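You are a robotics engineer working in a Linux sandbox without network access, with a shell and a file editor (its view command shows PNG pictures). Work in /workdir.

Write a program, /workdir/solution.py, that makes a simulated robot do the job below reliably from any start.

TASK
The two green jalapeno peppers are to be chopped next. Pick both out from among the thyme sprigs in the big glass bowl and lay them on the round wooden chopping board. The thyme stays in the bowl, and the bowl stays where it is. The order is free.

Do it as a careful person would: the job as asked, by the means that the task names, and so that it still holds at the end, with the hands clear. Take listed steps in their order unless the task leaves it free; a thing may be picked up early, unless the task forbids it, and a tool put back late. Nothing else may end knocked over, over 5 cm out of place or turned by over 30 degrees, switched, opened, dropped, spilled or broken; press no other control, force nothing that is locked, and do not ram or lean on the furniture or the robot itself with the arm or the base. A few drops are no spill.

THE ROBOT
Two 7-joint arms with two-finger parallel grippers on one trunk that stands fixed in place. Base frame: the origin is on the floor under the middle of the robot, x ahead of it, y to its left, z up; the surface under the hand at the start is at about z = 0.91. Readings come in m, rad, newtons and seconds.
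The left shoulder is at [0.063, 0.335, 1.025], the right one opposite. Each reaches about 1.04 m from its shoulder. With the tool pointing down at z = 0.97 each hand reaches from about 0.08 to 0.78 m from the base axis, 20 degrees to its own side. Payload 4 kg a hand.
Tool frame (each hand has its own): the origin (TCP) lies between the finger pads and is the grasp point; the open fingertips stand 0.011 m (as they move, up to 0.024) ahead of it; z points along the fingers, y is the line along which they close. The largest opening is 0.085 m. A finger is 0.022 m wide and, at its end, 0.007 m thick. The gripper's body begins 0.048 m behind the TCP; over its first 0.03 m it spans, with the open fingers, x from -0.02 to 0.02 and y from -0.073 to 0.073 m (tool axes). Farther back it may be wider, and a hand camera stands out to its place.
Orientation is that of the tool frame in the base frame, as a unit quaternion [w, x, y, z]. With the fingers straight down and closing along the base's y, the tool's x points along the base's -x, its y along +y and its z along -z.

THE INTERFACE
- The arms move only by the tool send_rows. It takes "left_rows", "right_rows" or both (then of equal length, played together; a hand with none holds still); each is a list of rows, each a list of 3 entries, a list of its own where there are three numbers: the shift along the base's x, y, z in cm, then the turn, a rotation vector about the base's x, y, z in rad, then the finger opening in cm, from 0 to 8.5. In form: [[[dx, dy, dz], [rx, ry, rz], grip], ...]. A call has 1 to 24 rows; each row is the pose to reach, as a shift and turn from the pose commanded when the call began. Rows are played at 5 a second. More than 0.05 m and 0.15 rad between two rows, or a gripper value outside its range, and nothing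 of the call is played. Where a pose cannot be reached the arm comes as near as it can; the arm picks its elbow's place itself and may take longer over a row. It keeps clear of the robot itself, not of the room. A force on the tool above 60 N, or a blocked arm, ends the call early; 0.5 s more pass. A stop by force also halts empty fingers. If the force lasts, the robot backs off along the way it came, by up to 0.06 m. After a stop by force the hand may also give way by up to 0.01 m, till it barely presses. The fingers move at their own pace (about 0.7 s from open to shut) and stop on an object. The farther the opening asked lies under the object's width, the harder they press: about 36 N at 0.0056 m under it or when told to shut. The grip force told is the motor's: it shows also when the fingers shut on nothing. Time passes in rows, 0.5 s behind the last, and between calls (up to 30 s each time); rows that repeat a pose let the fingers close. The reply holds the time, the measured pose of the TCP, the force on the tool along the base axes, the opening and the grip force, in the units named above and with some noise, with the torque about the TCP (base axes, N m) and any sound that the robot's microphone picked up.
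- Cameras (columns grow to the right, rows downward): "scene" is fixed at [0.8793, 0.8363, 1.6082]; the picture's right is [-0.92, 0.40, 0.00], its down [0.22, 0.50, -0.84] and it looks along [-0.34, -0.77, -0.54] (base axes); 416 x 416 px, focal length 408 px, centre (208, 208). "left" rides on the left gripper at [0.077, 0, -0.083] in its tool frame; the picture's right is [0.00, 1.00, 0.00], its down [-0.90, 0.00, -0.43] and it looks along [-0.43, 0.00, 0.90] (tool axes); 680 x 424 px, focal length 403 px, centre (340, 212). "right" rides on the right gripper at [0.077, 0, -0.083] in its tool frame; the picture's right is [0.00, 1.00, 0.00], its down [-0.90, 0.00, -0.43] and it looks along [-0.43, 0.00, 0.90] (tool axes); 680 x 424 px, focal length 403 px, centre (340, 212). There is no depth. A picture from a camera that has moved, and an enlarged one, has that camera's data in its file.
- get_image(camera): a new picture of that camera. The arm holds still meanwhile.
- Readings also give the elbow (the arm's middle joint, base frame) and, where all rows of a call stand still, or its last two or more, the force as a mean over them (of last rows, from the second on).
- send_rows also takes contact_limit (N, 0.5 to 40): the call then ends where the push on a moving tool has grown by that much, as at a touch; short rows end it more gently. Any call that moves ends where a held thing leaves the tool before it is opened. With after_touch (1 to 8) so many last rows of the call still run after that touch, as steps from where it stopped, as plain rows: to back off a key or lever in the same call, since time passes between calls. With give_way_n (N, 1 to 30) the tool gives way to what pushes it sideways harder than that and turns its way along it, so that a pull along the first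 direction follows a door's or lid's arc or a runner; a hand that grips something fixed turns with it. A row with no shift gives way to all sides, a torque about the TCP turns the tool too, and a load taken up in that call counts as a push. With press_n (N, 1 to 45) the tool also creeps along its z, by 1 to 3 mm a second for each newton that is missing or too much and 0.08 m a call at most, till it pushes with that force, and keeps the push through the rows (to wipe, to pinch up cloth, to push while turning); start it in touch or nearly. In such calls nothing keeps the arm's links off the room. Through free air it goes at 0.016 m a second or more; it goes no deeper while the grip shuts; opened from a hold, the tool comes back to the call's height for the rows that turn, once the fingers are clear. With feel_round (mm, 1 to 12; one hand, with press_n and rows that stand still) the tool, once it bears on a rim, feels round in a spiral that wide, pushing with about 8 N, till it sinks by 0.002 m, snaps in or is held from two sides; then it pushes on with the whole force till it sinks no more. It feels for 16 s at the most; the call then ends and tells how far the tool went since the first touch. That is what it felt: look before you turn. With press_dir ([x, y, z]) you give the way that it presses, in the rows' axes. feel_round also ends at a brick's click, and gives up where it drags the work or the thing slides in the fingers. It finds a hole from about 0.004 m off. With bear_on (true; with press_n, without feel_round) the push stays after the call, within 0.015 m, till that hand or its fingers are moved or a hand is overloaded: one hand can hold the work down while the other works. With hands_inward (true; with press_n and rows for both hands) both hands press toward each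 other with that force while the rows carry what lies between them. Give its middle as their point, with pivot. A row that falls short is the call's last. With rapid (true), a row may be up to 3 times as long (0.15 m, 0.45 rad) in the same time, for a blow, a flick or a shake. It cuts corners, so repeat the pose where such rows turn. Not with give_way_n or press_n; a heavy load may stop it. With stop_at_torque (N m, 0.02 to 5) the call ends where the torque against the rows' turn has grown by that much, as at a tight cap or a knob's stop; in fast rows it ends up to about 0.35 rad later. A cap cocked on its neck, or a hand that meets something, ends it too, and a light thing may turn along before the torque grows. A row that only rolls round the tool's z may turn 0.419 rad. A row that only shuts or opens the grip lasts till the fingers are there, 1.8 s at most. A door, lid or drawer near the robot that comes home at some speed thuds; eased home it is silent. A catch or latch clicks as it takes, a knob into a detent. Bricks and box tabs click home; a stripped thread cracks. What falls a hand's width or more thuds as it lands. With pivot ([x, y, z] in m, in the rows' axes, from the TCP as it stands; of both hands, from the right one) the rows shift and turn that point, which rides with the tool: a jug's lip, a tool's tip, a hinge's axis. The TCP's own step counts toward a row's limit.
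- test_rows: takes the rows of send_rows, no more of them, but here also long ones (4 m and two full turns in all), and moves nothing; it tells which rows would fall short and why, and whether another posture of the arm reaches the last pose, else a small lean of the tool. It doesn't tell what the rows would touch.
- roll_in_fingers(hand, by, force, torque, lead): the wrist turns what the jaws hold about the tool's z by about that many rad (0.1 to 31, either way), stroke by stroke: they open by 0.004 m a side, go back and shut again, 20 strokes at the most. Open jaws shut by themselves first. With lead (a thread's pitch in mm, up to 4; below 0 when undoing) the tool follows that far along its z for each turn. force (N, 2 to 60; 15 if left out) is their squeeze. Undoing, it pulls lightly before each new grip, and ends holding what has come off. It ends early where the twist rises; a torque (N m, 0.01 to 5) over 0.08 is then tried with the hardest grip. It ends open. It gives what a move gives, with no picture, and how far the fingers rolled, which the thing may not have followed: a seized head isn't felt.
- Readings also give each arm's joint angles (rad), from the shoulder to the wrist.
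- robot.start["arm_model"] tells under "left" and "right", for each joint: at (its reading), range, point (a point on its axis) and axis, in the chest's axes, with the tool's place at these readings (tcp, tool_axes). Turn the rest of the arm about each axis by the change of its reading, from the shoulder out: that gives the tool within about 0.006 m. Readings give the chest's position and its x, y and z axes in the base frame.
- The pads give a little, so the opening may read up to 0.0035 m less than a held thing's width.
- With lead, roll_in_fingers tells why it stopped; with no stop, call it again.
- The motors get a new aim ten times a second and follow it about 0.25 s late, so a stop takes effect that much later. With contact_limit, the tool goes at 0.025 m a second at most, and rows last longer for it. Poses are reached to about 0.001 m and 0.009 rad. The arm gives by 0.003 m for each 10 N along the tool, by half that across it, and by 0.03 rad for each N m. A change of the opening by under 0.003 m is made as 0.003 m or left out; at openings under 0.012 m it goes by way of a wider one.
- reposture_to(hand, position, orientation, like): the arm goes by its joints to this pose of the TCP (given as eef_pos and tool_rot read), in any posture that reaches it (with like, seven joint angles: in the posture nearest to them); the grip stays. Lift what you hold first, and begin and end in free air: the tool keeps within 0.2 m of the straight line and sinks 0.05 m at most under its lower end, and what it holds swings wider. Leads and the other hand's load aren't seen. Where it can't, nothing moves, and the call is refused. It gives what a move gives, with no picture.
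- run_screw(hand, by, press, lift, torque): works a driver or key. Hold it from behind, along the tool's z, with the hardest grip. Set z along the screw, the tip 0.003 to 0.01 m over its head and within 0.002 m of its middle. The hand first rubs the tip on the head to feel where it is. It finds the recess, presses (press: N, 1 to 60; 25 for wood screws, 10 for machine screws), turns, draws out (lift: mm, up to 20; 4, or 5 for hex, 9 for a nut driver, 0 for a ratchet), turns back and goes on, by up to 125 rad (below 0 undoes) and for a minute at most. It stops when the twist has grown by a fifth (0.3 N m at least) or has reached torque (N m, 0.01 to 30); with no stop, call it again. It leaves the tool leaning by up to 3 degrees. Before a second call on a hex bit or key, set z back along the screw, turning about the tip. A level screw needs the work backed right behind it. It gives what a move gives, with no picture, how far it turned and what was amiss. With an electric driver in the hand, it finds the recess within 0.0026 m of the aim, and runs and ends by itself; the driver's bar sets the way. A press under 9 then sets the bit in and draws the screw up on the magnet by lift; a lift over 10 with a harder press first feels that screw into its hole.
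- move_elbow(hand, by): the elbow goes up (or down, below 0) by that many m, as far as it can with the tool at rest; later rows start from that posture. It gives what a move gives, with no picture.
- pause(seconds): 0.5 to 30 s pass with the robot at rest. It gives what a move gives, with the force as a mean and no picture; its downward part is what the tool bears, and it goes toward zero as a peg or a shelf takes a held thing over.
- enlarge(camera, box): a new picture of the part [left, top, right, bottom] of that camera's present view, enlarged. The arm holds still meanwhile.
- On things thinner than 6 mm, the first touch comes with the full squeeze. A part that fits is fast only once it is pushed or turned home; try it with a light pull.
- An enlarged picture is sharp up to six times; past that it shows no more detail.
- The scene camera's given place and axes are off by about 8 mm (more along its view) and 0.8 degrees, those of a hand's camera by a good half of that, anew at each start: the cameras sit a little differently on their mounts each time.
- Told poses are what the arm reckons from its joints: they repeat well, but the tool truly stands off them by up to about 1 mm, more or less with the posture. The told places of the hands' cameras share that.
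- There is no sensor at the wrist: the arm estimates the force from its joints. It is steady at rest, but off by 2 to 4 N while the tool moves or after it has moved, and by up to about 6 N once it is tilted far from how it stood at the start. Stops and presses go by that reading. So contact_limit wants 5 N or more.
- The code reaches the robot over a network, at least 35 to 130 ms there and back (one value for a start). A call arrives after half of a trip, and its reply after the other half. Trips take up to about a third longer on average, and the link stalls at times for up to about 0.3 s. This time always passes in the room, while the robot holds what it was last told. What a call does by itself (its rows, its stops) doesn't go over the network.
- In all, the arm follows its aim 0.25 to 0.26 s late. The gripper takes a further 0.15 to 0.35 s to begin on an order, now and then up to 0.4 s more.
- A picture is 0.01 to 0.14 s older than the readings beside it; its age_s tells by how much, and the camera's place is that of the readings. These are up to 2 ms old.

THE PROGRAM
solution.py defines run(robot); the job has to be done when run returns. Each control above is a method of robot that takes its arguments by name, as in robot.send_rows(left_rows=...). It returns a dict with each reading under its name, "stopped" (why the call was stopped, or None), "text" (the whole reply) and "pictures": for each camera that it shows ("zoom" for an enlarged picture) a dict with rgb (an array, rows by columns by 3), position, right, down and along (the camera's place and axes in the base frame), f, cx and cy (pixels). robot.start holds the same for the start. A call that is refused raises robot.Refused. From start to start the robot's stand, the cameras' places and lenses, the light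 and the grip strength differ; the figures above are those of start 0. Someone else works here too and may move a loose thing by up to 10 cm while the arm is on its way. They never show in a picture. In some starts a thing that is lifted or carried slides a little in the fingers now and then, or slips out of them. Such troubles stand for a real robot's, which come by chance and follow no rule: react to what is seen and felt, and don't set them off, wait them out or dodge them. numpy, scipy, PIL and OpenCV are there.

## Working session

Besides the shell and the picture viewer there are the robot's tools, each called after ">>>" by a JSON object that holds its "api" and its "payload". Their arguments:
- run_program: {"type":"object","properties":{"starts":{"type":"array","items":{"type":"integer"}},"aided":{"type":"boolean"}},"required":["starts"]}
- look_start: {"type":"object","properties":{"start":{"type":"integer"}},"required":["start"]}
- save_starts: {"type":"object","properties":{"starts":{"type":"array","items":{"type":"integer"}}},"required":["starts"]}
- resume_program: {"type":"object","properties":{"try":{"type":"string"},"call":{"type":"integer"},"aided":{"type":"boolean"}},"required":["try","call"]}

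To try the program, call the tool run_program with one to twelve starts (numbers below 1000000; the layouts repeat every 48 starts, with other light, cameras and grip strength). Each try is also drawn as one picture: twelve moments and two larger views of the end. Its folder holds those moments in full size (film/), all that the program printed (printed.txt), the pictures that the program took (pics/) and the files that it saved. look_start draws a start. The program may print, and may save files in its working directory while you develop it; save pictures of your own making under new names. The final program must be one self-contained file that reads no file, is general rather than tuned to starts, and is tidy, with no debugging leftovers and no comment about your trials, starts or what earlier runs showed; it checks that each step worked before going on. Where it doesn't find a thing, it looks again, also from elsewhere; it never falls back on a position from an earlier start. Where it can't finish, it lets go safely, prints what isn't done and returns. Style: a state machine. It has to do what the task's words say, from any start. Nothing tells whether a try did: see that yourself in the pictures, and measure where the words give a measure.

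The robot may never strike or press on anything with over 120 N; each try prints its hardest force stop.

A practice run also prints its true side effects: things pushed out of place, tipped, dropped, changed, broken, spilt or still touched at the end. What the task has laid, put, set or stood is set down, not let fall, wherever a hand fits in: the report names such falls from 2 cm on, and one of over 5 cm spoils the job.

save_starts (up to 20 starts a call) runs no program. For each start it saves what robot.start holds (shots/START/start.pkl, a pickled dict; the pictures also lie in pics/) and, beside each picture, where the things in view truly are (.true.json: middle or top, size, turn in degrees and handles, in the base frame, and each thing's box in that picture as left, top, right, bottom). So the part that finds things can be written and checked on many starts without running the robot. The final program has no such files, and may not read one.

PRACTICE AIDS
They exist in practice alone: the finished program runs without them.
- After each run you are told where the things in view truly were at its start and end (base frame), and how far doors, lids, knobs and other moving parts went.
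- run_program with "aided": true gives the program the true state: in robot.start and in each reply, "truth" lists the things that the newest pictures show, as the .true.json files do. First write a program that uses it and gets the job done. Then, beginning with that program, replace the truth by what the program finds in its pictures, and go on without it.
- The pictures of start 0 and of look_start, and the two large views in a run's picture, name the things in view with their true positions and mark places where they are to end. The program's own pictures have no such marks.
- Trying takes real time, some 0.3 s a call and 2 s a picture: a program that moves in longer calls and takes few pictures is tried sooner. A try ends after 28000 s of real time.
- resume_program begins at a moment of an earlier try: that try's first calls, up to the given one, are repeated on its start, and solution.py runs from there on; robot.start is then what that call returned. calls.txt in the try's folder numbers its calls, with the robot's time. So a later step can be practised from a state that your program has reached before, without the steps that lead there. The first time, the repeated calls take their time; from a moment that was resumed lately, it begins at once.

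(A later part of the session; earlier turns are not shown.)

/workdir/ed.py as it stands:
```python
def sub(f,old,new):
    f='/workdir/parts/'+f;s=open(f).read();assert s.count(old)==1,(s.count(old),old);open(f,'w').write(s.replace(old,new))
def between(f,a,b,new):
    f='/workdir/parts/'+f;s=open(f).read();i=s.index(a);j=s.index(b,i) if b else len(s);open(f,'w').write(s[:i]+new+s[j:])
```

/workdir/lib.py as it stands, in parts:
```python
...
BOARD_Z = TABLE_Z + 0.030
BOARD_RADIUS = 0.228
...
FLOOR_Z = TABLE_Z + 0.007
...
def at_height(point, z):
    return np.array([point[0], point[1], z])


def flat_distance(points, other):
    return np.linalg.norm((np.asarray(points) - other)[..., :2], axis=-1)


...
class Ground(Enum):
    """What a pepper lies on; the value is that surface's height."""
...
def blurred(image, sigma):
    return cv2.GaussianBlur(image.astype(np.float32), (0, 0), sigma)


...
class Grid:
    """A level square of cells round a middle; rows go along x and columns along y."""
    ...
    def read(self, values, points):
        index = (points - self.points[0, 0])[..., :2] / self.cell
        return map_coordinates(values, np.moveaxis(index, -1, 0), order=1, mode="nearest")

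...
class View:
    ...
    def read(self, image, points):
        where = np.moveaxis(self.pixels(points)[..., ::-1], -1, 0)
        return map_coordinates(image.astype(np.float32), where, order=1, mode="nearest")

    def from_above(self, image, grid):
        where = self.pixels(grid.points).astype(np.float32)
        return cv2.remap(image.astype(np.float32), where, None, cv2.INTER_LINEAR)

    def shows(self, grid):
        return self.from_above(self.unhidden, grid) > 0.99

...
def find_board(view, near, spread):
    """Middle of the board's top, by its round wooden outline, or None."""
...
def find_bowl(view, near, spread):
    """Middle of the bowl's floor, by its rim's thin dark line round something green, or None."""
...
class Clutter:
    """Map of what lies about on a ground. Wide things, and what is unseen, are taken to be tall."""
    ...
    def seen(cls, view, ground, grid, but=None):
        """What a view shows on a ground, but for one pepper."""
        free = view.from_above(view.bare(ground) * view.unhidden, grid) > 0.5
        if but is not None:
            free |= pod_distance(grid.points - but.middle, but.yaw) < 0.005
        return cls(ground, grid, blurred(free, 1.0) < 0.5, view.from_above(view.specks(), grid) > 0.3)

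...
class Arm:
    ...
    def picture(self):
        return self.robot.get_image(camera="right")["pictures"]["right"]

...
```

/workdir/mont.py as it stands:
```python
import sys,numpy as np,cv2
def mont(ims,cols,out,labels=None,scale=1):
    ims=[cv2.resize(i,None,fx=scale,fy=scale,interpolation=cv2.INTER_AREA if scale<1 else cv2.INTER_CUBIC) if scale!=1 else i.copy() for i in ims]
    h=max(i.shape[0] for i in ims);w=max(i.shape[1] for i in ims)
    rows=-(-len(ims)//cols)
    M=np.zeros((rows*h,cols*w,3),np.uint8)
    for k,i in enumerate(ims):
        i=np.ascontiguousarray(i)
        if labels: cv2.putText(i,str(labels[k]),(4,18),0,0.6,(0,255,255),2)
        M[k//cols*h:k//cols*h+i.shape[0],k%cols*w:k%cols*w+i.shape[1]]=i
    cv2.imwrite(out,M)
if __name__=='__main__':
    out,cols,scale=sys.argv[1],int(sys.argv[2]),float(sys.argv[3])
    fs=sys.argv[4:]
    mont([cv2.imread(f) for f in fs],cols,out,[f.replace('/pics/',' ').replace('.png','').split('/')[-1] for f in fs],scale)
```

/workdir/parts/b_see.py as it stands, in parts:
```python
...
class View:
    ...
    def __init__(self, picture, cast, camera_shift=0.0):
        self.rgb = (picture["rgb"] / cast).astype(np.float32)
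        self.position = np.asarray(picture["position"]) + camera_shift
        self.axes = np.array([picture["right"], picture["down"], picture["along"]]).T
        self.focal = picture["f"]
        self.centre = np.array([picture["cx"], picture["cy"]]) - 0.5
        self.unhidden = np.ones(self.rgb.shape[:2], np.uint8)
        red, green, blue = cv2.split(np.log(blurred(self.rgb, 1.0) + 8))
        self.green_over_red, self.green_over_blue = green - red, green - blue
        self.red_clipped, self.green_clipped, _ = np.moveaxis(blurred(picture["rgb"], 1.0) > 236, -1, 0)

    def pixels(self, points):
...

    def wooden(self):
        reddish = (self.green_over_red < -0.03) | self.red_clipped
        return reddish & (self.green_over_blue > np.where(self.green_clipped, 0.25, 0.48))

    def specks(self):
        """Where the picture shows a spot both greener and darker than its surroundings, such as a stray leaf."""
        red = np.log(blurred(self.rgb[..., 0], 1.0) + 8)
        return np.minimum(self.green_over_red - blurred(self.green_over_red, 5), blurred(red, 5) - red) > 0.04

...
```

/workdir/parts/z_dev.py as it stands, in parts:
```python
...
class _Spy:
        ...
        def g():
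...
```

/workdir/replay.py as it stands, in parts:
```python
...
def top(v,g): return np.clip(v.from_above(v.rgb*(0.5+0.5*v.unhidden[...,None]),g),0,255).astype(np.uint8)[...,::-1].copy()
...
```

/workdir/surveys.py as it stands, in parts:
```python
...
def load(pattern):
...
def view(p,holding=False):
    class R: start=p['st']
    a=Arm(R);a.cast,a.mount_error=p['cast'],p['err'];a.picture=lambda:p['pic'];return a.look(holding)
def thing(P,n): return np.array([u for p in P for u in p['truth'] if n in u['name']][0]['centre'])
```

```bash
cd /workdir && cat t12.py surveys.py build.sh ed.py replay.py; ls runs sc
```

```text
from surveys import *
from mont import mont
from replay import top,draw
import sys
ims=[];lab=[]
for d,P in load(sys.argv[1]):
    S=[p for p in P if p['tag']=='survey'];b=at_height(thing(P,'board'),BOARD_Z);bowl=at_height(thing(P,'mixing'),FLOOR_Z);v=view(S[0])
    cl=Clutter.seen(v,Ground.BOARD,Grid(b,BOARD_RADIUS+.05));g=Grid(b+[0.06,-.08,0],.15,.001);im=top(v,g);o=''
    for k in (0,1):
        peps=[q for q in sight_peppers(view(S[2 if k==0 else -4]),bowl,b) if q.ground is Ground.BOWL]
        G=min([plan_grasp(q,b+heading(bearing(bowl,b))*(0.15 if k else -0.08),bowl,b,[]) for q in peps],key=lambda x:x.cost)
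        L=plan_laying(G,b+heading(bearing(bowl,b))*(0.15 if k else -0.08),cl,bowl,b)
        lean=lambda p:np.degrees(np.arccos(-p.axes[2,2]))
        R=L.axes@G.pose.axes.T;ax=R@heading(G.pepper.yaw);mid=L.position+R@(G.pepper.middle-G.pose.position)
        o+=' | %s r%.0f lean %.0f>%.0f podpitch %.0f room %.0f leaf %.0f'%(np.round((mid-b)[:2]*1000),flat_distance(mid,b)*1000,lean(G.pose),lean(L),np.degrees(np.arcsin(ax[2])),laying_room(L,np.zeros(3),cl,bowl)*1000,cl.leafless_room(L.to_base(HELD_POINTS))*1000)
        draw(im,g,L.to_base(FINGER_POINTS),(0,0,255*k));draw(im,g,L.to_base(HELD_POINTS),(255,0,255*k))
        yaw=np.arctan2(ax[1],ax[0]);off=cl.grid.points-mid
        cl=Clutter(cl.ground,cl.grid,cl.taken|(pod_distance(off,yaw)<0.002)|(pod_distance(off+heading(yaw)*.035,yaw)<-0.009),cl.strewn)
    print(d,o);ims.append(im);lab.append(d[9:])
mont(ims,4,'v/a.png',lab)
"""Cache of surveys: (run, arm calibration, [(picture, readings, truth)]*3)."""
import pickle,glob,os,numpy as np
from lib import *
def load(pattern):
    for d in sorted(glob.glob(pattern)):
        c=d+'/pics.pkl'
        if not os.path.exists(c):
            L=pickle.load(open(d+'/log.pkl','rb'));st=L[0][1];P=[]
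            for i,(tag,r) in enumerate(L):
                if 'right_eef_pos' in r: st=r
                elif 'right' in r.get('pictures',{}): P.append(dict(i=i,tag=tag,pic=r['pictures']['right'],st={k:v for k,v in st.items() if k not in('pictures','truth','text')},truth=r.get('truth',[])))
            pics=[L[0][1]['pictures']['right'],P[0]['pic']];cast=colour_cast(*pics)
            err=mount_error([View(p,cast) for p in pics],[Arm.pose_in(L[0][1]),Arm.pose_in(P[0]['st'])])
            pickle.dump((cast,err,P),open(c,'wb'))
        cast,err,P=pickle.load(open(c,'rb'))
        for p in P: p['cast'],p['err']=cast,err
        yield d[5:],P
def view(p,holding=False):
    class R: start=p['st']
    a=Arm(R);a.cast,a.mount_error=p['cast'],p['err'];a.picture=lambda:p['pic'];return a.look(holding)
def thing(P,n): return np.array([u for p in P for u in p['truth'] if n in u['name']][0]['centre'])
#!/bin/bash
cd /workdir
cat parts/[a-e]_*.py > lib.py
cat lib.py "$@" > solution.py
python -c "import solution" && wc -l solution.py
def sub(f,old,new):
    f='/workdir/parts/'+f;s=open(f).read();assert s.count(old)==1,(s.count(old),old);open(f,'w').write(s.replace(old,new))
def between(f,a,b,new):
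    f='/workdir/parts/'+f;s=open(f).read();i=s.index(a);j=s.index(b,i) if b else len(s);open(f,'w').write(s[:i]+new+s[j:])
import pickle,sys,numpy as np,cv2,lib
from lib import *
from mont import mont
class Fake:
    class Refused(Exception):pass
    def __init__(s,d):
        s.L=pickle.load(open(d+'/log.pkl','rb'));s.start=s.L[0][1];s.i=0
    def __getattr__(s,n):
        def f(**k):
            s.i+=1;return s.L[s.i][1]
        return f
def draw(im,g,pts,c):
    for p in pts: cv2.circle(im,tuple(int(round(x)) for x in ((p-g.points[0,0])[:2]/g.cell)[::-1]),2,c,-1)
def top(v,g): return np.clip(v.from_above(v.rgb*(0.5+0.5*v.unhidden[...,None]),g),0,255).astype(np.uint8)[...,::-1].copy()
if __name__=='__main__':
  ims=[];lab=[]
  for d in sys.argv[1:]:
    R=Fake(d);job=Job(R);last={}
    lk=job.arm.look
    def look(*a,**k): last['v']=lk(*a,**k);return last['v']
    job.arm.look=look
    c=job.carry
    def carry():
        before=job.board_clutter.from_things;r=c();cl=job.board_clutter;g=Grid(job.board+[0,-.08,0],.16,.0008)
        for v,ft in((bv[0],before),(last['v'],cl.from_things)):
            im=top(v,g);m=(cl.grid.read(ft,g.points)<0).astype(np.uint8);cv2.drawContours(im,cv2.findContours(m,cv2.RETR_LIST,1)[0],-1,(255,0,0),1)
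            L=job.laying
            if L is not None: draw(im,g,L.to_base(FINGER_POINTS),(0,0,255));draw(im,g,L.to_base(lattice(np.linspace(-.06,.06,20),[0],[.015])),(255,0,255))
            ims.append(im);lab.append(d[5:]+' %d'%R.i)
        return r
    job.carry=carry;bv=[0];lb=job.look_at_board
    def lab_(): bv[0]=lb();return bv[0]
    job.look_at_board=lab_
    job.run()
  mont(ims,4,'v/a.png',lab)
runs:
003_start1
004_start0
004_start1
004_start10
004_start11
004_start2
004_start3
004_start4
004_start5
004_start6
004_start7
004_start8
004_start9
005_start5
006_start10
006_start3
007_start18
008_start1
008_start3
008_start5
008_start7
009_start7
010_start7
011_start12
011_start13
011_start14
011_start15
011_start16
011_start21
011_start29
011_start7
012_start100
012_start101
012_start102
012_start103
012_start104
012_start105
013_start17
013_start19
013_start20
013_start22
013_start23
013_start24
013_start25
013_start26
013_start27
013_start28
013_start30
013_start31
014_start12
014_start24
014_start28
014_start30
015_start18
015_start23
015_start28
015_start8
016_start19
016_start22
016_start27
016_start30
017_start23
017_start24
017_start27
017_start30
017_start31
017_start32
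017_start33
017_start36

sc:
hot.py
map.py
pop.py
```

```bash
cd /workdir && ./build.sh parts/z_dev.py && cat > t13.py <<'E'
from surveys import *
from mont import mont
from replay import top,draw
import sys
ims=[];lab=[]
for d,P in load(sys.argv[1]):
    S=[p for p in P if p['tag']=='survey'];b=at_height(thing(P,'board'),BOARD_Z);v=view(S[0])
    cl=Clutter.seen(v,Ground.BOARD,Grid(b,BOARD_RADIUS+.05));g=Grid(b+[0.03,-.06,0],.18,.001);im=top(v,g)
    for ft,c in((cl.from_things,(255,0,0)),(cl.from_leaves,(0,0,255))):
        m=(cl.grid.read(ft,g.points)<0).astype(np.uint8);cv2.drawContours(im,cv2.findContours(m,cv2.RETR_LIST,1)[0],-1,c,1)
    ims.append(im);lab.append(d)
mont(ims,4,'v/a.png',lab)
E
python t13.py 'runs/011_*'
```

```text
1086 solution.py
```

View /workdir/v/a.png

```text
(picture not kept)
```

```bash
cd /workdir && cat > t14.py <<'E'
from surveys import *
import sys
for pat in sys.argv[1:]:
  for d,P in load(pat):
    S=[p for p in P if p['tag']=='survey'];b=at_height(thing(P,'board'),BOARD_Z);v=view(S[0])
    g=Grid(b,.26,.002);o=g.points-b;r=flat_distance(o,0);sh=v.shows(g)
    wood=sh&(r<.215)&(o[...,0]>0.05)&((o[...,1]<0)|(o[...,0]>.12))
    onion=sh&(flat_distance(o,np.array([-.12,-.087,0]))<.02)
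    gar=sh&(flat_distance(o,np.array([-.03,-.086,0]))<.01)
    out=sh&(r>.24)&(r<.26)&(o[...,0]>0.05)&(o[...,1]<0)
    gb=v.from_above(v.green_over_blue,g);gr=v.from_above(v.green_over_red,g);gc=v.from_above(v.green_clipped,g);rc=v.from_above(v.red_clipped,g)
    f=lambda a,q:' '.join('%.2f'%x for x in np.percentile(a,q))
    print('%-12s cast %s wood gb %s gr %s clip %.2f %.2f| onion gb %s clip %.1f| garlic %s | out %s'%(d,np.round(S[0]['cast'][::2],2),f(gb[wood],[0,1,10,50]),f(gr[wood],[50,100]),gc[wood].mean(),rc[wood].mean(),f(gb[onion],[50,90]),gc[onion].mean(),f(gb[gar],[0,10]),f(gb[out],[50])))
E
python t14.py 'runs/011_*' 'runs/013_*' 'runs/017_*' 'runs/008_*'
```

```text
011_start12  cast [1.07 0.8 ] wood gb 0.44 0.50 0.58 0.71 gr -0.12 0.03 clip 0.05 0.72| onion gb 0.20 0.30 clip 0.7| garlic 0.21 0.30 | out -0.04
011_start13  cast [1.1  0.81] wood gb 0.33 0.39 0.49 0.68 gr -0.12 0.03 clip 0.00 0.08| onion gb 0.17 0.27 clip 0.0| garlic 0.19 0.27 | out -0.04
011_start14  cast [1.05 0.81] wood gb 0.54 0.58 0.63 0.73 gr -0.14 -0.08 clip 0.00 0.19| onion gb 0.26 0.37 clip 0.3| garlic 0.17 0.29 | out -0.04
011_start15  cast [1.09 0.81] wood gb 0.34 0.40 0.49 0.63 gr -0.11 0.02 clip 0.00 0.58| onion gb 0.16 0.26 clip 0.6| garlic 0.09 0.21 | out -0.09
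011_start16  cast [1.08 0.78] wood gb 0.53 0.57 0.63 0.73 gr -0.13 -0.07 clip 0.00 0.00| onion gb 0.25 0.33 clip 0.0| garlic 0.12 0.23 | out -0.05
011_start21  cast [1.07 0.82] wood gb 0.48 0.53 0.61 0.71 gr -0.14 -0.01 clip 0.00 0.00| onion gb 0.23 0.31 clip 0.0| garlic 0.17 0.25 | out -0.05
011_start29  cast [1.04 0.8 ] wood gb 0.56 0.59 0.64 0.73 gr -0.15 -0.03 clip 0.00 0.46| onion gb 0.24 0.30 clip 0.5| garlic 0.21 0.31 | out -0.04
011_start7   cast [1.08 0.8 ] wood gb 0.26 0.32 0.41 0.61 gr -0.09 0.05 clip 0.07 0.78| onion gb 0.18 0.30 clip 0.5| garlic 0.15 0.24 | out -0.06
013_start17  cast [1.16 0.77] wood gb 0.54 0.59 0.64 0.75 gr -0.14 -0.07 clip 0.00 0.27| onion gb 0.25 0.31 clip 0.0| garlic 0.23 0.33 | out -0.04
013_start19  cast [1.05 0.83] wood gb 0.57 0.60 0.65 0.74 gr -0.15 -0.10 clip 0.00 0.03| onion gb 0.28 0.37 clip 0.0| garlic 0.22 0.32 | out -0.02
013_start20  cast [1.08 0.79] wood gb 0.54 0.58 0.63 0.73 gr -0.14 -0.03 clip 0.00 0.47| onion gb 0.26 0.37 clip 0.5| garlic 0.16 0.31 | out -0.04
013_start22  cast [1.05 0.84] wood gb 0.55 0.59 0.67 0.77 gr -0.17 -0.09 clip 0.00 0.00| onion gb 0.27 0.34 clip 0.0| garlic 0.24 0.35 | out -0.00
013_start23  cast [1.08 0.79] wood gb 0.25 0.34 0.47 0.64 gr -0.04 0.08 clip 0.36 0.95| onion gb 0.13 0.27 clip 0.9| garlic 0.11 0.22 | out -0.15
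013_start24  cast [1.06 0.81] wood gb 0.53 0.58 0.65 0.74 gr -0.15 -0.03 clip 0.00 0.48| onion gb 0.24 0.33 clip 0.6| garlic 0.19 0.31 | out -0.02
013_start25  cast [1.12 0.79] wood gb 0.48 0.53 0.60 0.70 gr -0.13 -0.06 clip 0.00 0.00| onion gb 0.22 0.32 clip 0.0| garlic 0.15 0.25 | out -0.07
013_start26  cast [1.1  0.79] wood gb 0.42 0.48 0.56 0.70 gr -0.12 -0.02 clip 0.00 0.27| onion gb 0.19 0.28 clip 0.1| garlic 0.19 0.28 | out -0.06
013_start27  cast [1.08 0.81] wood gb 0.47 0.52 0.60 0.74 gr -0.15 -0.03 clip 0.00 0.48| onion gb 0.22 0.32 clip 0.6| garlic 0.16 0.29 | out -0.02
013_start28  cast [1.11 0.77] wood gb 0.45 0.50 0.59 0.70 gr -0.14 -0.03 clip 0.00 0.39| onion gb 0.20 0.29 clip 0.3| garlic 0.19 0.26 | out -0.06
013_start30  cast [1.13 0.78] wood gb 0.45 0.50 0.59 0.73 gr -0.14 0.03 clip 0.00 0.69| onion gb 0.24 0.37 clip 0.7| garlic 0.19 0.30 | out -0.02
013_start31  cast [1.12 0.77] wood gb 0.37 0.43 0.52 0.71 gr -0.13 -0.01 clip 0.00 0.44| onion gb 0.24 0.33 clip 0.2| garlic 0.11 0.23 | out -0.04
017_start23  cast [1.08 0.79] wood gb 0.26 0.34 0.47 0.64 gr -0.04 0.08 clip 0.36 0.95| onion gb 0.13 0.27 clip 0.9| garlic 0.10 0.22 | out -0.15
017_start24  cast [1.06 0.81] wood gb 0.52 0.58 0.64 0.74 gr -0.15 -0.03 clip 0.00 0.49| onion gb 0.25 0.34 clip 0.6| garlic 0.19 0.32 | out -0.02
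017_start27  cast [1.08 0.81] wood gb 0.47 0.52 0.60 0.73 gr -0.15 -0.03 clip 0.00 0.48| onion gb 0.22 0.31 clip 0.6| garlic 0.18 0.30 | out -0.02
017_start30  cast [1.13 0.78] wood gb 0.46 0.50 0.59 0.73 gr -0.14 0.03 clip 0.00 0.69| onion gb 0.24 0.37 clip 0.7| garlic 0.20 0.29 | out -0.02
017_start31  cast [1.12 0.77] wood gb 0.37 0.43 0.53 0.71 gr -0.13 -0.01 clip 0.00 0.44| onion gb 0.24 0.32 clip 0.2| garlic 0.06 0.20 | out -0.04
017_start32  cast [1.07 0.82] wood gb 0.41 0.46 0.55 0.69 gr -0.13 -0.03 clip 0.00 0.01| onion gb 0.20 0.28 clip 0.0| garlic 0.18 0.27 | out -0.06
017_start33  cast [1.06 0.8 ] wood gb 0.56 0.59 0.65 0.74 gr -0.15 -0.10 clip 0.00 0.00| onion gb 0.27 0.36 clip 0.0| garlic 0.20 0.31 | out -0.04
017_start36  cast [1.07 0.8 ] wood gb 0.53 0.57 0.62 0.71 gr -0.14 -0.08 clip 0.00 0.11| onion gb 0.22 0.29 clip 0.1| garlic 0.17 0.27 | out -0.05
008_start1   cast [1.06 0.77] wood gb 0.41 0.47 0.56 0.71 gr -0.13 -0.03 clip 0.00 0.01| onion gb 0.23 0.32 clip 0.0| garlic 0.16 0.27 | out -0.05
008_start3   cast [1.11 0.79] wood gb 0.55 0.59 0.64 0.74 gr -0.14 -0.08 clip 0.00 0.05| onion gb 0.25 0.33 clip 0.0| garlic 0.23 0.31 | out -0.04
008_start5   cast [1.09 0.82] wood gb 0.54 0.59 0.64 0.73 gr -0.14 -0.09 clip 0.00 0.15| onion gb 0.26 0.34 clip 0.1| garlic 0.18 0.31 | out -0.03
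008_start7   cast [1.08 0.8 ] wood gb 0.26 0.32 0.41 0.61 gr -0.09 0.05 clip 0.08 0.79| onion gb 0.18 0.30 clip 0.5| garlic 0.11 0.23 | out -0.07
```

```bash
cd /workdir && cat > t15.py <<'E'
from surveys import *
import sys
for pat in sys.argv[1:]:
  for d,P in load(pat):
    S=[p for p in P if p['tag']=='survey'];b=at_height(thing(P,'board'),BOARD_Z);v=view(S[0])
    g=Grid(b,.26,.002);o=g.points-b;r=flat_distance(o,0);sh=v.shows(g)
    wood=sh&(r<.21)&(o[...,0]>0.05)&((o[...,1]<0)|(o[...,0]>.12))
    onion=sh&(flat_distance(o,np.array([-.12,-.087,0]))<.02)
    gar=sh&(flat_distance(o,np.array([-.03,-.086,0]))<.01)
    reddish=(v.green_over_red<-.03)|v.red_clipped
    w=reddish&(v.green_over_blue>.2)
    out=''
    for s in (20,35):
        loc=blurred(v.green_over_blue*w,s)/(blurred(w,s)+1e-3)
        q=v.from_above(v.green_over_blue/(loc+1e-3),g)
        f=lambda a,q:' '.join('%.2f'%x for x in np.percentile(a,q))
        out+='|| wood %s | onion %s | garlic %s '%(f(q[wood],[0,.3,1]),f(q[onion],[50,90,100]),f(q[gar],[0,10]))
    print('%-12s'%d,out,'nonred %.3f'%(v.from_above(reddish,g)[wood]<.5).mean())
E
python t15.py 'runs/011_*' 'runs/013_*' 'runs/017_start3*' 'runs/008_*'
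```

```text
011_start12  || wood 0.66 0.69 0.75 | onion 0.30 0.48 0.55 | garlic 0.20 0.28 || wood 0.66 0.69 0.73 | onion 0.23 0.37 0.44 | garlic 0.21 0.30  nonred 0.000
011_start13  || wood 0.54 0.58 0.63 | onion 0.21 0.36 0.44 | garlic 0.17 0.24 || wood 0.53 0.56 0.61 | onion 0.18 0.30 0.36 | garlic 0.18 0.26  nonred 0.047
011_start14  || wood 0.72 0.76 0.80 | onion 0.42 0.56 0.62 | garlic 0.16 0.26 || wood 0.73 0.76 0.79 | onion 0.32 0.45 0.52 | garlic 0.17 0.29  nonred 0.000
011_start15  || wood 0.60 0.64 0.70 | onion 0.23 0.40 0.51 | garlic 0.09 0.22 || wood 0.58 0.64 0.69 | onion 0.20 0.33 0.43 | garlic 0.10 0.23  nonred 0.000
011_start16  || wood 0.71 0.76 0.80 | onion 0.31 0.42 0.49 | garlic 0.11 0.22 || wood 0.72 0.77 0.79 | onion 0.27 0.37 0.44 | garlic 0.12 0.23  nonred 0.000
011_start21  || wood 0.71 0.73 0.77 | onion 0.31 0.41 0.48 | garlic 0.17 0.24 || wood 0.71 0.73 0.77 | onion 0.27 0.37 0.42 | garlic 0.18 0.25  nonred 0.000
011_start29  || wood 0.73 0.78 0.81 | onion 0.39 0.52 0.58 | garlic 0.20 0.29 || wood 0.75 0.78 0.80 | onion 0.29 0.38 0.43 | garlic 0.21 0.31  nonred 0.000
011_start7   || wood 0.50 0.54 0.60 | onion 0.26 0.44 0.56 | garlic 0.14 0.22 || wood 0.48 0.52 0.59 | onion 0.21 0.36 0.43 | garlic 0.15 0.24  nonred 0.000
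013_start17  || wood 0.72 0.76 0.79 | onion 0.38 0.50 0.56 | garlic 0.20 0.29 || wood 0.73 0.76 0.78 | onion 0.29 0.39 0.44 | garlic 0.22 0.32  nonred 0.000
013_start19  || wood 0.72 0.78 0.81 | onion 0.41 0.52 0.59 | garlic 0.20 0.29 || wood 0.73 0.78 0.79 | onion 0.33 0.44 0.50 | garlic 0.22 0.31  nonred 0.000
013_start20  || wood 0.72 0.77 0.80 | onion 0.42 0.58 0.63 | garlic 0.15 0.29 || wood 0.74 0.77 0.79 | onion 0.31 0.45 0.51 | garlic 0.16 0.31  nonred 0.000
013_start22  || wood 0.72 0.75 0.79 | onion 0.41 0.54 0.58 | garlic 0.22 0.31 || wood 0.72 0.75 0.78 | onion 0.32 0.41 0.46 | garlic 0.23 0.33  nonred 0.000
013_start23  || wood 0.46 0.52 0.61 | onion 0.19 0.42 0.52 | garlic 0.11 0.22 || wood 0.44 0.50 0.59 | onion 0.16 0.34 0.43 | garlic 0.12 0.23  nonred 0.000
013_start24  || wood 0.73 0.75 0.79 | onion 0.40 0.54 0.61 | garlic 0.17 0.28 || wood 0.73 0.76 0.78 | onion 0.30 0.42 0.48 | garlic 0.18 0.31  nonred 0.000
013_start25  || wood 0.69 0.73 0.77 | onion 0.27 0.41 0.50 | garlic 0.14 0.23 || wood 0.70 0.74 0.76 | onion 0.24 0.36 0.46 | garlic 0.15 0.25  nonred 0.000
013_start26  || wood 0.65 0.68 0.74 | onion 0.25 0.39 0.45 | garlic 0.18 0.26 || wood 0.64 0.67 0.72 | onion 0.21 0.33 0.37 | garlic 0.19 0.28  nonred 0.000
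013_start27  || wood 0.66 0.70 0.75 | onion 0.34 0.51 0.60 | garlic 0.15 0.27 || wood 0.66 0.69 0.74 | onion 0.26 0.39 0.48 | garlic 0.16 0.29  nonred 0.000
013_start28  || wood 0.68 0.70 0.76 | onion 0.29 0.45 0.56 | garlic 0.18 0.24 || wood 0.67 0.70 0.74 | onion 0.23 0.36 0.45 | garlic 0.19 0.26  nonred 0.000
013_start30  || wood 0.65 0.69 0.74 | onion 0.40 0.56 0.64 | garlic 0.18 0.26 || wood 0.65 0.68 0.73 | onion 0.29 0.44 0.53 | garlic 0.19 0.29  nonred 0.000
013_start31  || wood 0.59 0.62 0.67 | onion 0.36 0.49 0.58 | garlic 0.10 0.21 || wood 0.57 0.61 0.66 | onion 0.28 0.39 0.47 | garlic 0.10 0.23  nonred 0.000
017_start30  || wood 0.65 0.69 0.74 | onion 0.40 0.56 0.65 | garlic 0.18 0.26 || wood 0.65 0.68 0.73 | onion 0.29 0.45 0.53 | garlic 0.20 0.28  nonred 0.000
017_start31  || wood 0.59 0.62 0.67 | onion 0.35 0.49 0.57 | garlic 0.05 0.19 || wood 0.58 0.60 0.66 | onion 0.28 0.39 0.46 | garlic 0.06 0.20  nonred 0.000
017_start32  || wood 0.64 0.67 0.72 | onion 0.27 0.39 0.46 | garlic 0.17 0.26 || wood 0.63 0.66 0.71 | onion 0.24 0.33 0.40 | garlic 0.18 0.28  nonred 0.000
017_start33  || wood 0.72 0.78 0.81 | onion 0.38 0.52 0.59 | garlic 0.19 0.28 || wood 0.74 0.78 0.80 | onion 0.31 0.43 0.49 | garlic 0.20 0.31  nonred 0.000
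017_start36  || wood 0.73 0.77 0.80 | onion 0.33 0.46 0.54 | garlic 0.16 0.25 || wood 0.73 0.76 0.79 | onion 0.25 0.36 0.43 | garlic 0.17 0.27  nonred 0.000
008_start1   || wood 0.62 0.65 0.71 | onion 0.27 0.40 0.47 | garlic 0.15 0.24 || wood 0.61 0.64 0.70 | onion 0.24 0.35 0.42 | garlic 0.16 0.26  nonred 0.000
008_start3   || wood 0.73 0.77 0.80 | onion 0.35 0.47 0.53 | garlic 0.21 0.28 || wood 0.74 0.77 0.79 | onion 0.28 0.39 0.45 | garlic 0.22 0.30  nonred 0.000
008_start5   || wood 0.71 0.78 0.81 | onion 0.39 0.52 0.59 | garlic 0.17 0.28 || wood 0.72 0.78 0.80 | onion 0.30 0.41 0.48 | garlic 0.18 0.31  nonred 0.000
008_start7   || wood 0.51 0.54 0.60 | onion 0.25 0.44 0.55 | garlic 0.10 0.21 || wood 0.49 0.52 0.59 | onion 0.21 0.35 0.43 | garlic 0.11 0.23  nonred 0.000
```

```bash
cd /workdir && python - <<'E'
from ed import *
between('b_see.py','    def wooden(self):','    def specks(self):','''    def wooden(self):
        """Where the picture shows yellow to brown, and not much paler than round about, where glare may fade it."""
        yellow = self.green_over_blue
        warm = (yellow > 0.2) & ((self.green_over_red < 0.15 - 0.2 * yellow) | self.red_clipped)
        return warm & (yellow * blurred(warm, 35) > 0.42 * blurred(yellow * warm, 35))

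''')
sub('b_see.py','''        self.red_clipped, self.green_clipped, _ = np.moveaxis(blurred(picture["rgb"], 1.0) > 236, -1, 0)
''','''        self.red_clipped = blurred(picture["rgb"][..., 0], 1.0) > 236
''')
E
./build.sh parts/z_dev.py; python t13.py 'runs/011_*'; cp v/a.png v/b.png; python t12.py 'runs/011_*'; cat t1.py
```

```text
1088 solution.py
011_start12  | [ 81. -41.] r91 lean 21>32 podpitch 10 room 32 leaf 32 | [  76. -139.] r159 lean 14>21 podpitch -7 room 19 leaf 28
011_start13  | [ 79. -32.] r85 lean 24>24 podpitch 0 room 26 leaf 28 | [  71. -139.] r156 lean 5>7 podpitch -2 room 19 leaf 26
011_start14  | [ 80. -31.] r86 lean 24>28 podpitch 3 room 26 leaf 25 | [  95. -125.] r157 lean 10>19 podpitch -6 room 24 leaf 37
011_start15  | [ 80. -30.] r85 lean 20>23 podpitch 3 room 28 leaf 26 | [  73. -137.] r155 lean 5>11 podpitch -5 room 20 leaf 26
011_start16  | [ 81. -40.] r91 lean 24>34 podpitch 9 room 34 leaf 31 | [  79. -137.] r158 lean 17>24 podpitch -7 room 19 leaf 29
011_start21  | [ 91. -40.] r99 lean 24>35 podpitch 10 room 27 leaf 31 | [  79. -137.] r158 lean 17>24 podpitch -7 room 18 leaf 24
011_start29  | [ 79. -31.] r85 lean 24>28 podpitch 4 room 29 leaf 29 | [  75. -136.] r156 lean 10>15 podpitch -5 room 18 leaf 30
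011_start7  | [ 81. -31.] r87 lean 24>33 podpitch 8 room 27 leaf 25 | [  76. -139.] r159 lean 14>21 podpitch -7 room 20 leaf 26
import pickle,json,numpy as np,time,lib
from lib import *
last=[0]
op=Grid.peak
def pk(s,v):
    r=op(s,v);last[0]=r[1];d=flat_distance(s.points,r[0]);last[1:]=[v[d>0.08].max()];return r
Grid.peak=pk
for s in range(36):
    S=pickle.load(open(f'shots/{s}/start.pkl','rb'));T=json.load(open(f'shots/{s}/pics/000_scene.true.json'))['things']
    b=np.array([t['centre'] for t in T if 'board' in t['name']][0]);w=b+[0.103,-0.348,0]
    p=S['pictures']['scene'];v=View(p,grey_samples(p));t=time.time()
    B=find_board(v,np.array([0.65,-0.1,0]),0.5);s1=list(last);W=find_bowl(v,np.array([0.65,-0.1,0]),0.45)
    f=lambda a,b:None if a is None else np.round((a-b)[:2]*1000)
    print(s,f(B,b),np.round(s1,2),f(W,w),np.round(last,2),round(time.time()-t,2))
```

View /workdir/v/b.png

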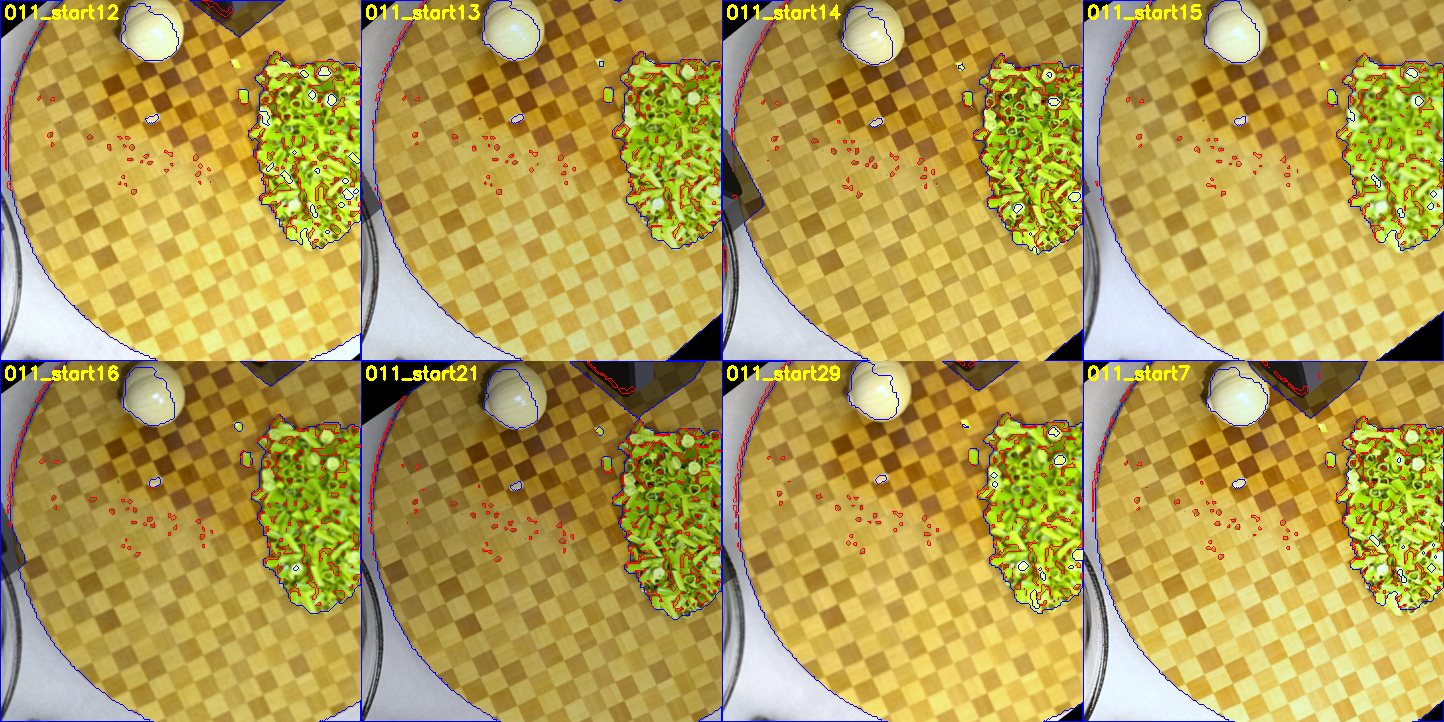

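```bash
cd /workdir && sed -i 's/> 0.42 \* blurred(yellow/> 0.44 * blurred(yellow/' parts/b_see.py && ./build.sh parts/z_dev.py && (python t12.py 'runs/013_*' ; python t12.py 'runs/017_*'; python t12.py 'runs/011_start7') 2>&1 | tail -22; sed -i 's/grey_samples(p)/colour_cast(p)/; s/np.array(\[0.65,-0.1,0\]),0.5)/WORKSPACE,WORKSPACE_SPREAD)/; s/np.array(\[0.65,-0.1,0\]),0.45)/WORKSPACE,WORKSPACE_SPREAD)/' t1.py; python t1.py
```

```text
1088 solution.py
013_start17  | [ 81. -31.] r87 lean 24>33 podpitch 8 room 26 leaf 27 | [  77. -136.] r157 lean 14>21 podpitch -7 room 20 leaf 28
013_start19  | [ 84. -23.] r87 lean 25>27 podpitch 2 room 25 leaf 25 | [  86. -126.] r152 lean 10>17 podpitch -6 room 28 leaf 31
013_start20  | [ 78. -32.] r85 lean 20>23 podpitch 3 room 27 leaf 26 | [  94. -126.] r157 lean 5>14 podpitch -6 room 21 leaf 37
013_start22  | [ 81. -31.] r87 lean 24>33 podpitch 8 room 27 leaf 24 | [  77. -136.] r157 lean 14>21 podpitch -7 room 20 leaf 27
013_start23  | [ 79. -32.] r85 lean 24>24 podpitch 0 room 26 leaf 25 | [  83. -126.] r151 lean 5>9 podpitch -4 room 20 leaf 29
013_start24  | [ 80. -31.] r86 lean 24>28 podpitch 3 room 29 leaf 28 | [  86. -126.] r152 lean 10>17 podpitch -6 room 20 leaf 33
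013_start25  | [ 80. -30.] r85 lean 20>23 podpitch 3 room 26 leaf 26 | [  84. -127.] r152 lean 5>13 podpitch -7 room 23 leaf 32
013_start26  | [ 82. -30.] r87 lean 24>35 podpitch 10 room 25 leaf 29 | [  78. -139.] r160 lean 17>24 podpitch -7 room 19 leaf 31
013_start27  | [ 81. -30.] r86 lean 24>33 podpitch 8 room 27 leaf 30 | [  77. -136.] r157 lean 14>21 podpitch -7 room 21 leaf 26
013_start28  | [ 79. -32.] r85 lean 24>24 podpitch 0 room 28 leaf 26 | [  72. -136.] r154 lean 5>7 podpitch -2 room 19 leaf 24
013_start30  | [ 79. -32.] r85 lean 21>23 podpitch 2 room 25 leaf 28 | [  72. -140.] r157 lean 5>10 podpitch -5 room 21 leaf 26
013_start31  | [ 81. -30.] r86 lean 24>36 podpitch 11 room 29 leaf 29 | [  79. -137.] r158 lean 17>24 podpitch -7 room 20 leaf 29
017_start23  | [ 79. -32.] r85 lean 24>24 podpitch -0 room 26 leaf 24 | [  72. -136.] r154 lean 5>7 podpitch -2 room 20 leaf 24
017_start24  | [ 79. -31.] r85 lean 24>28 podpitch 4 room 26 leaf 26 | [  84. -128.] r153 lean 12>17 podpitch -4 room 20 leaf 32
017_start27  | [ 81. -30.] r86 lean 24>33 podpitch 8 room 27 leaf 30 | [  77. -136.] r157 lean 14>21 podpitch -7 room 20 leaf 27
017_start30  | [ 79. -32.] r85 lean 21>23 podpitch 2 room 25 leaf 28 | [  73. -137.] r155 lean 5>11 podpitch -5 room 21 leaf 27
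017_start31  | [ 82. -30.] r87 lean 24>35 podpitch 10 room 30 leaf 29 | [  78. -139.] r160 lean 17>24 podpitch -7 room 20 leaf 29
017_start32  | [ 81. -31.] r87 lean 24>33 podpitch 8 room 25 leaf 25 | [  87. -128.] r155 lean 16>22 podpitch -6 room 20 leaf 33
017_start33  | [ 79. -32.] r85 lean 24>24 podpitch -0 room 27 leaf 28 | [  73. -137.] r155 lean 5>7 podpitch -2 room 16 leaf 29
017_start36  | [ 81. -41.] r91 lean 21>32 podpitch 10 room 36 leaf 32 | [  67. -137.] r152 lean 14>19 podpitch -5 room 14 leaf 25
011_start7  | [ 81. -31.] r87 lean 24>33 podpitch 8 room 27 leaf 25 | [  76. -139.] r159 lean 14>21 podpitch -7 room 20 leaf 26
0 [ 4. -2.] [0.72 0.17] [ 7. -8.] [0.52 0.28] 0.56
1 [ 6. -8.] [0.87 0.15] [ 7. -0.] [0.81 0.2 ] 0.64
2 [ 12. -14.] [0.81 0.18] [ 11. -20.] [0.58 0.28] 0.53
3 [  6. -24.] [0.91 0.16] [ -3. -16.] [0.82 0.26] 0.49
4 [ -4. -20.] [0.83 0.15] [-7. -4.] [0.66 0.24] 0.56
5 [-8. 14.] [0.94 0.16] [-7. 14.] [0.78 0.31] 0.62
6 [-6. -4.] [0.86 0.17] [-7.  4.] [0.78 0.23] 0.55
7 [ 12. -26.] [0.9  0.15] [  5. -12.] [0.75 0.23] 0.56
8 [-30.  12.] [0.55 0.18] [-19.   6.] [0.53 0.2 ] 0.5
9 [-8.  8.] [0.78 0.16] [-11.   8.] [0.88 0.22] 0.53
10 [-12.  10.] [0.84 0.16] [-11.  12.] [0.96 0.26] 0.53
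11 [-18.  16.] [0.76 0.16] [-15.  14.] [0.73 0.32] 0.5
12 [ 20. -22.] [0.9  0.21] [  5. -16.] [0.8  0.27] 0.49
13 [-2. -8.] [0.66 0.14] [ -7. -16.] [0.5  0.29] 0.42
14 [-8.  8.] [0.79 0.17] [-3.  4.] [0.61 0.28] 0.6
15 [-16.  -2.] [0.75 0.14] [-11.  -6.] [0.57 0.3 ] 0.5
16 [ 2. -4.] [0.8  0.17] [-5.  4.] [0.66 0.21] 0.53
17 [44. 10.] [0.84 0.22] [29. 14.] [0.41 0.28] 0.53
18 [6. 4.] [0.85 0.18] [1. 2.] [0.73 0.32] 0.52
19 [  0. -12.] [0.56 0.22] [-17. -20.] [0.56 0.28] 0.5
20 [-4. 22.] [0.83 0.16] [-17.  20.] [0.34 0.25] 0.51
21 [ 34. -12.] [0.87 0.15] [25. -4.] [0.86 0.24] 0.55
22 [ 24. -10.] [0.87 0.16] [17. -4.] [0.87 0.26] 0.56
23 [-6.  4.] [0.73 0.17] [-7. -0.] [0.7 0.3] 0.49
24 [0. 0.] [0.81 0.17] [-7.  4.] [0.81 0.22] 0.46
25 [-32.   6.] [0.54 0.17] [-27. -10.] [0.53 0.29] 0.5
26 [50. -8.] [0.85 0.21] [31. -0.] [0.42 0.22] 0.53
27 [-4. -6.] [0.83 0.15] [-7. -8.] [0.64 0.29] 0.47
28 [10.  8.] [0.8  0.16] [ 1. -4.] [0.44 0.24] 0.53
29 [ 12. -12.] [0.87 0.2 ] [ 3. -8.] [0.71 0.28] 0.53
30 [-12.   2.] [0.64 0.22] [-15.  -0.] [0.66 0.22] 0.66
31 [-10.   0.] [0.82 0.16] [-11.  -2.] [0.9  0.28] 0.53
32 [28. -2.] [0.92 0.15] [29.  2.] [0.73 0.31] 0.5
33 [ 2. 12.] [0.7  0.17] [-7.  2.] [0.51 0.28] 0.49
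34 [ 8. -8.] [0.86 0.15] [  1. -16.] [0.61 0.31] 0.56
35 [ -6. -12.] [0.8  0.19] [-5. -8.] [0.79 0.25] 0.49
```

```bash
cd /workdir && cat > t16.py <<'E'
from surveys import *
import sys
last=[0]
op=Grid.peak
def pk(s,v):
    r=op(s,v);last[0]=r[1];d=flat_distance(s.points,r[0]);last[1:]=[v[d>0.05].max()];return r
Grid.peak=pk
for pat in sys.argv[1:]:
  for d,P in load(pat):
    S=[p for p in P if p['tag']=='survey'];b=at_height(thing(P,'board'),BOARD_Z);w=at_height(thing(P,'mixing'),FLOOR_Z)
    W=find_bowl(view(S[2]),w,.15);s1=np.round(last,2)
    find_bowl(view(S[-1]),w,.15);s3=np.round(last,2)
    F=find_bowl(view(S[0]),b+[0,.05,0],.1);s2=np.round(last,2)
    B=find_board(view(S[0]),b,.15);s4=np.round(last,2)
    print(d,np.round((W-w)[:2]*1000),s1,s3,'false',s2,'board',np.round((B-b)[:2]*1000),s4)
E
python t16.py 'runs/011_*' 'runs/013_*' 'runs/017_start3*'
```

```text
011_start12 [-2. -4.] [0.62 0.18] [0.67 0.18] false [0.25 0.24] board [-4. -8.] [0.72 0.13]
011_start13 [-2.  0.] [0.59 0.2 ] [0.62 0.19] false [0.28 0.27] board [-4.  0.] [0.67 0.12]
011_start14 [ 2. -2.] [0.6  0.19] [0.55 0.19] false [0.29 0.28] board [ 4. -4.] [0.66 0.13]
011_start15 [0. 0.] [0.59 0.18] [0.56 0.18] false [0.29 0.28] board [0. 4.] [0.66 0.14]
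011_start16 [ 0. -2.] [0.66 0.18] [0.68 0.18] false [0.26 0.25] board [ 0. -4.] [0.72 0.12]
011_start21 [ 2. -2.] [0.51 0.18] [0.54 0.19] false [0.27 0.26] board [ 4. -4.] [0.7  0.12]
011_start29 [-2.  2.] [0.65 0.17] [0.66 0.18] false [0.25 0.24] board [-4.  4.] [0.75 0.12]
011_start7 [ 0. -2.] [0.67 0.2 ] [0.7  0.18] false [0.27 0.26] board [0. 0.] [0.74 0.13]
013_start17 [-2. -2.] [0.46 0.19] [0.61 0.21] false [0.26 0.26] board [0. 0.] [0.65 0.13]
013_start19 [ 2. -2.] [0.56 0.18] [0.62 0.18] false [0.29 0.28] board [ 4. -4.] [0.66 0.13]
013_start20 [0. 0.] [0.6  0.19] [0.63 0.18] false [0.29 0.28] board [0. 0.] [0.67 0.13]
013_start22 [2. 0.] [0.58 0.18] [0.6  0.18] false [0.26 0.24] board [4. 0.] [0.73 0.12]
013_start23 [2. 0.] [0.57 0.18] [0.66 0.19] false [0.24 0.23] board [4. 0.] [0.65 0.11]
013_start24 [ 0. -2.] [0.64 0.19] [0.7  0.18] false [0.31 0.26] board [0. 4.] [0.71 0.12]
013_start25 [0. 0.] [0.49 0.18] [0.54 0.18] false [0.29 0.29] board [0. 0.] [0.6  0.13]
013_start26 [-4. -2.] [0.48 0.17] [0.6  0.17] false [0.22 0.22] board [-4. -4.] [0.66 0.13]
013_start27 [-2.  0.] [0.63 0.19] [0.64 0.19] false [0.3  0.28] board [-4.  0.] [0.73 0.12]
013_start28 [0. 0.] [0.62 0.2 ] [0.63 0.2 ] false [0.29 0.28] board [0. 0.] [0.7  0.12]
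013_start30 [-2.  0.] [0.61 0.18] [0.69 0.18] false [0.27 0.26] board [-4. -4.] [0.67 0.12]
013_start31 [2. 2.] [0.64 0.19] [0.63 0.2 ] false [0.33 0.28] board [0. 4.] [0.76 0.12]
017_start30 [-2.  0.] [0.62 0.18] [0.68 0.18] false [0.28 0.26] board [-4. -4.] [0.67 0.12]
017_start31 [2. 0.] [0.65 0.18] [0.66 0.21] false [0.32 0.28] board [4. 4.] [0.77 0.12]
017_start32 [ 0. -2.] [0.5  0.18] [0.68 0.19] false [0.24 0.24] board [0. 0.] [0.7  0.12]
017_start33 [0. 0.] [0.67 0.18] [0.68 0.18] false [0.26 0.24] board [0. 0.] [0.72 0.12]
017_start36 [-4.  0.] [0.59 0.19] [0.6  0.19] false [0.25 0.22] board [-8. -4.] [0.69 0.12]
```

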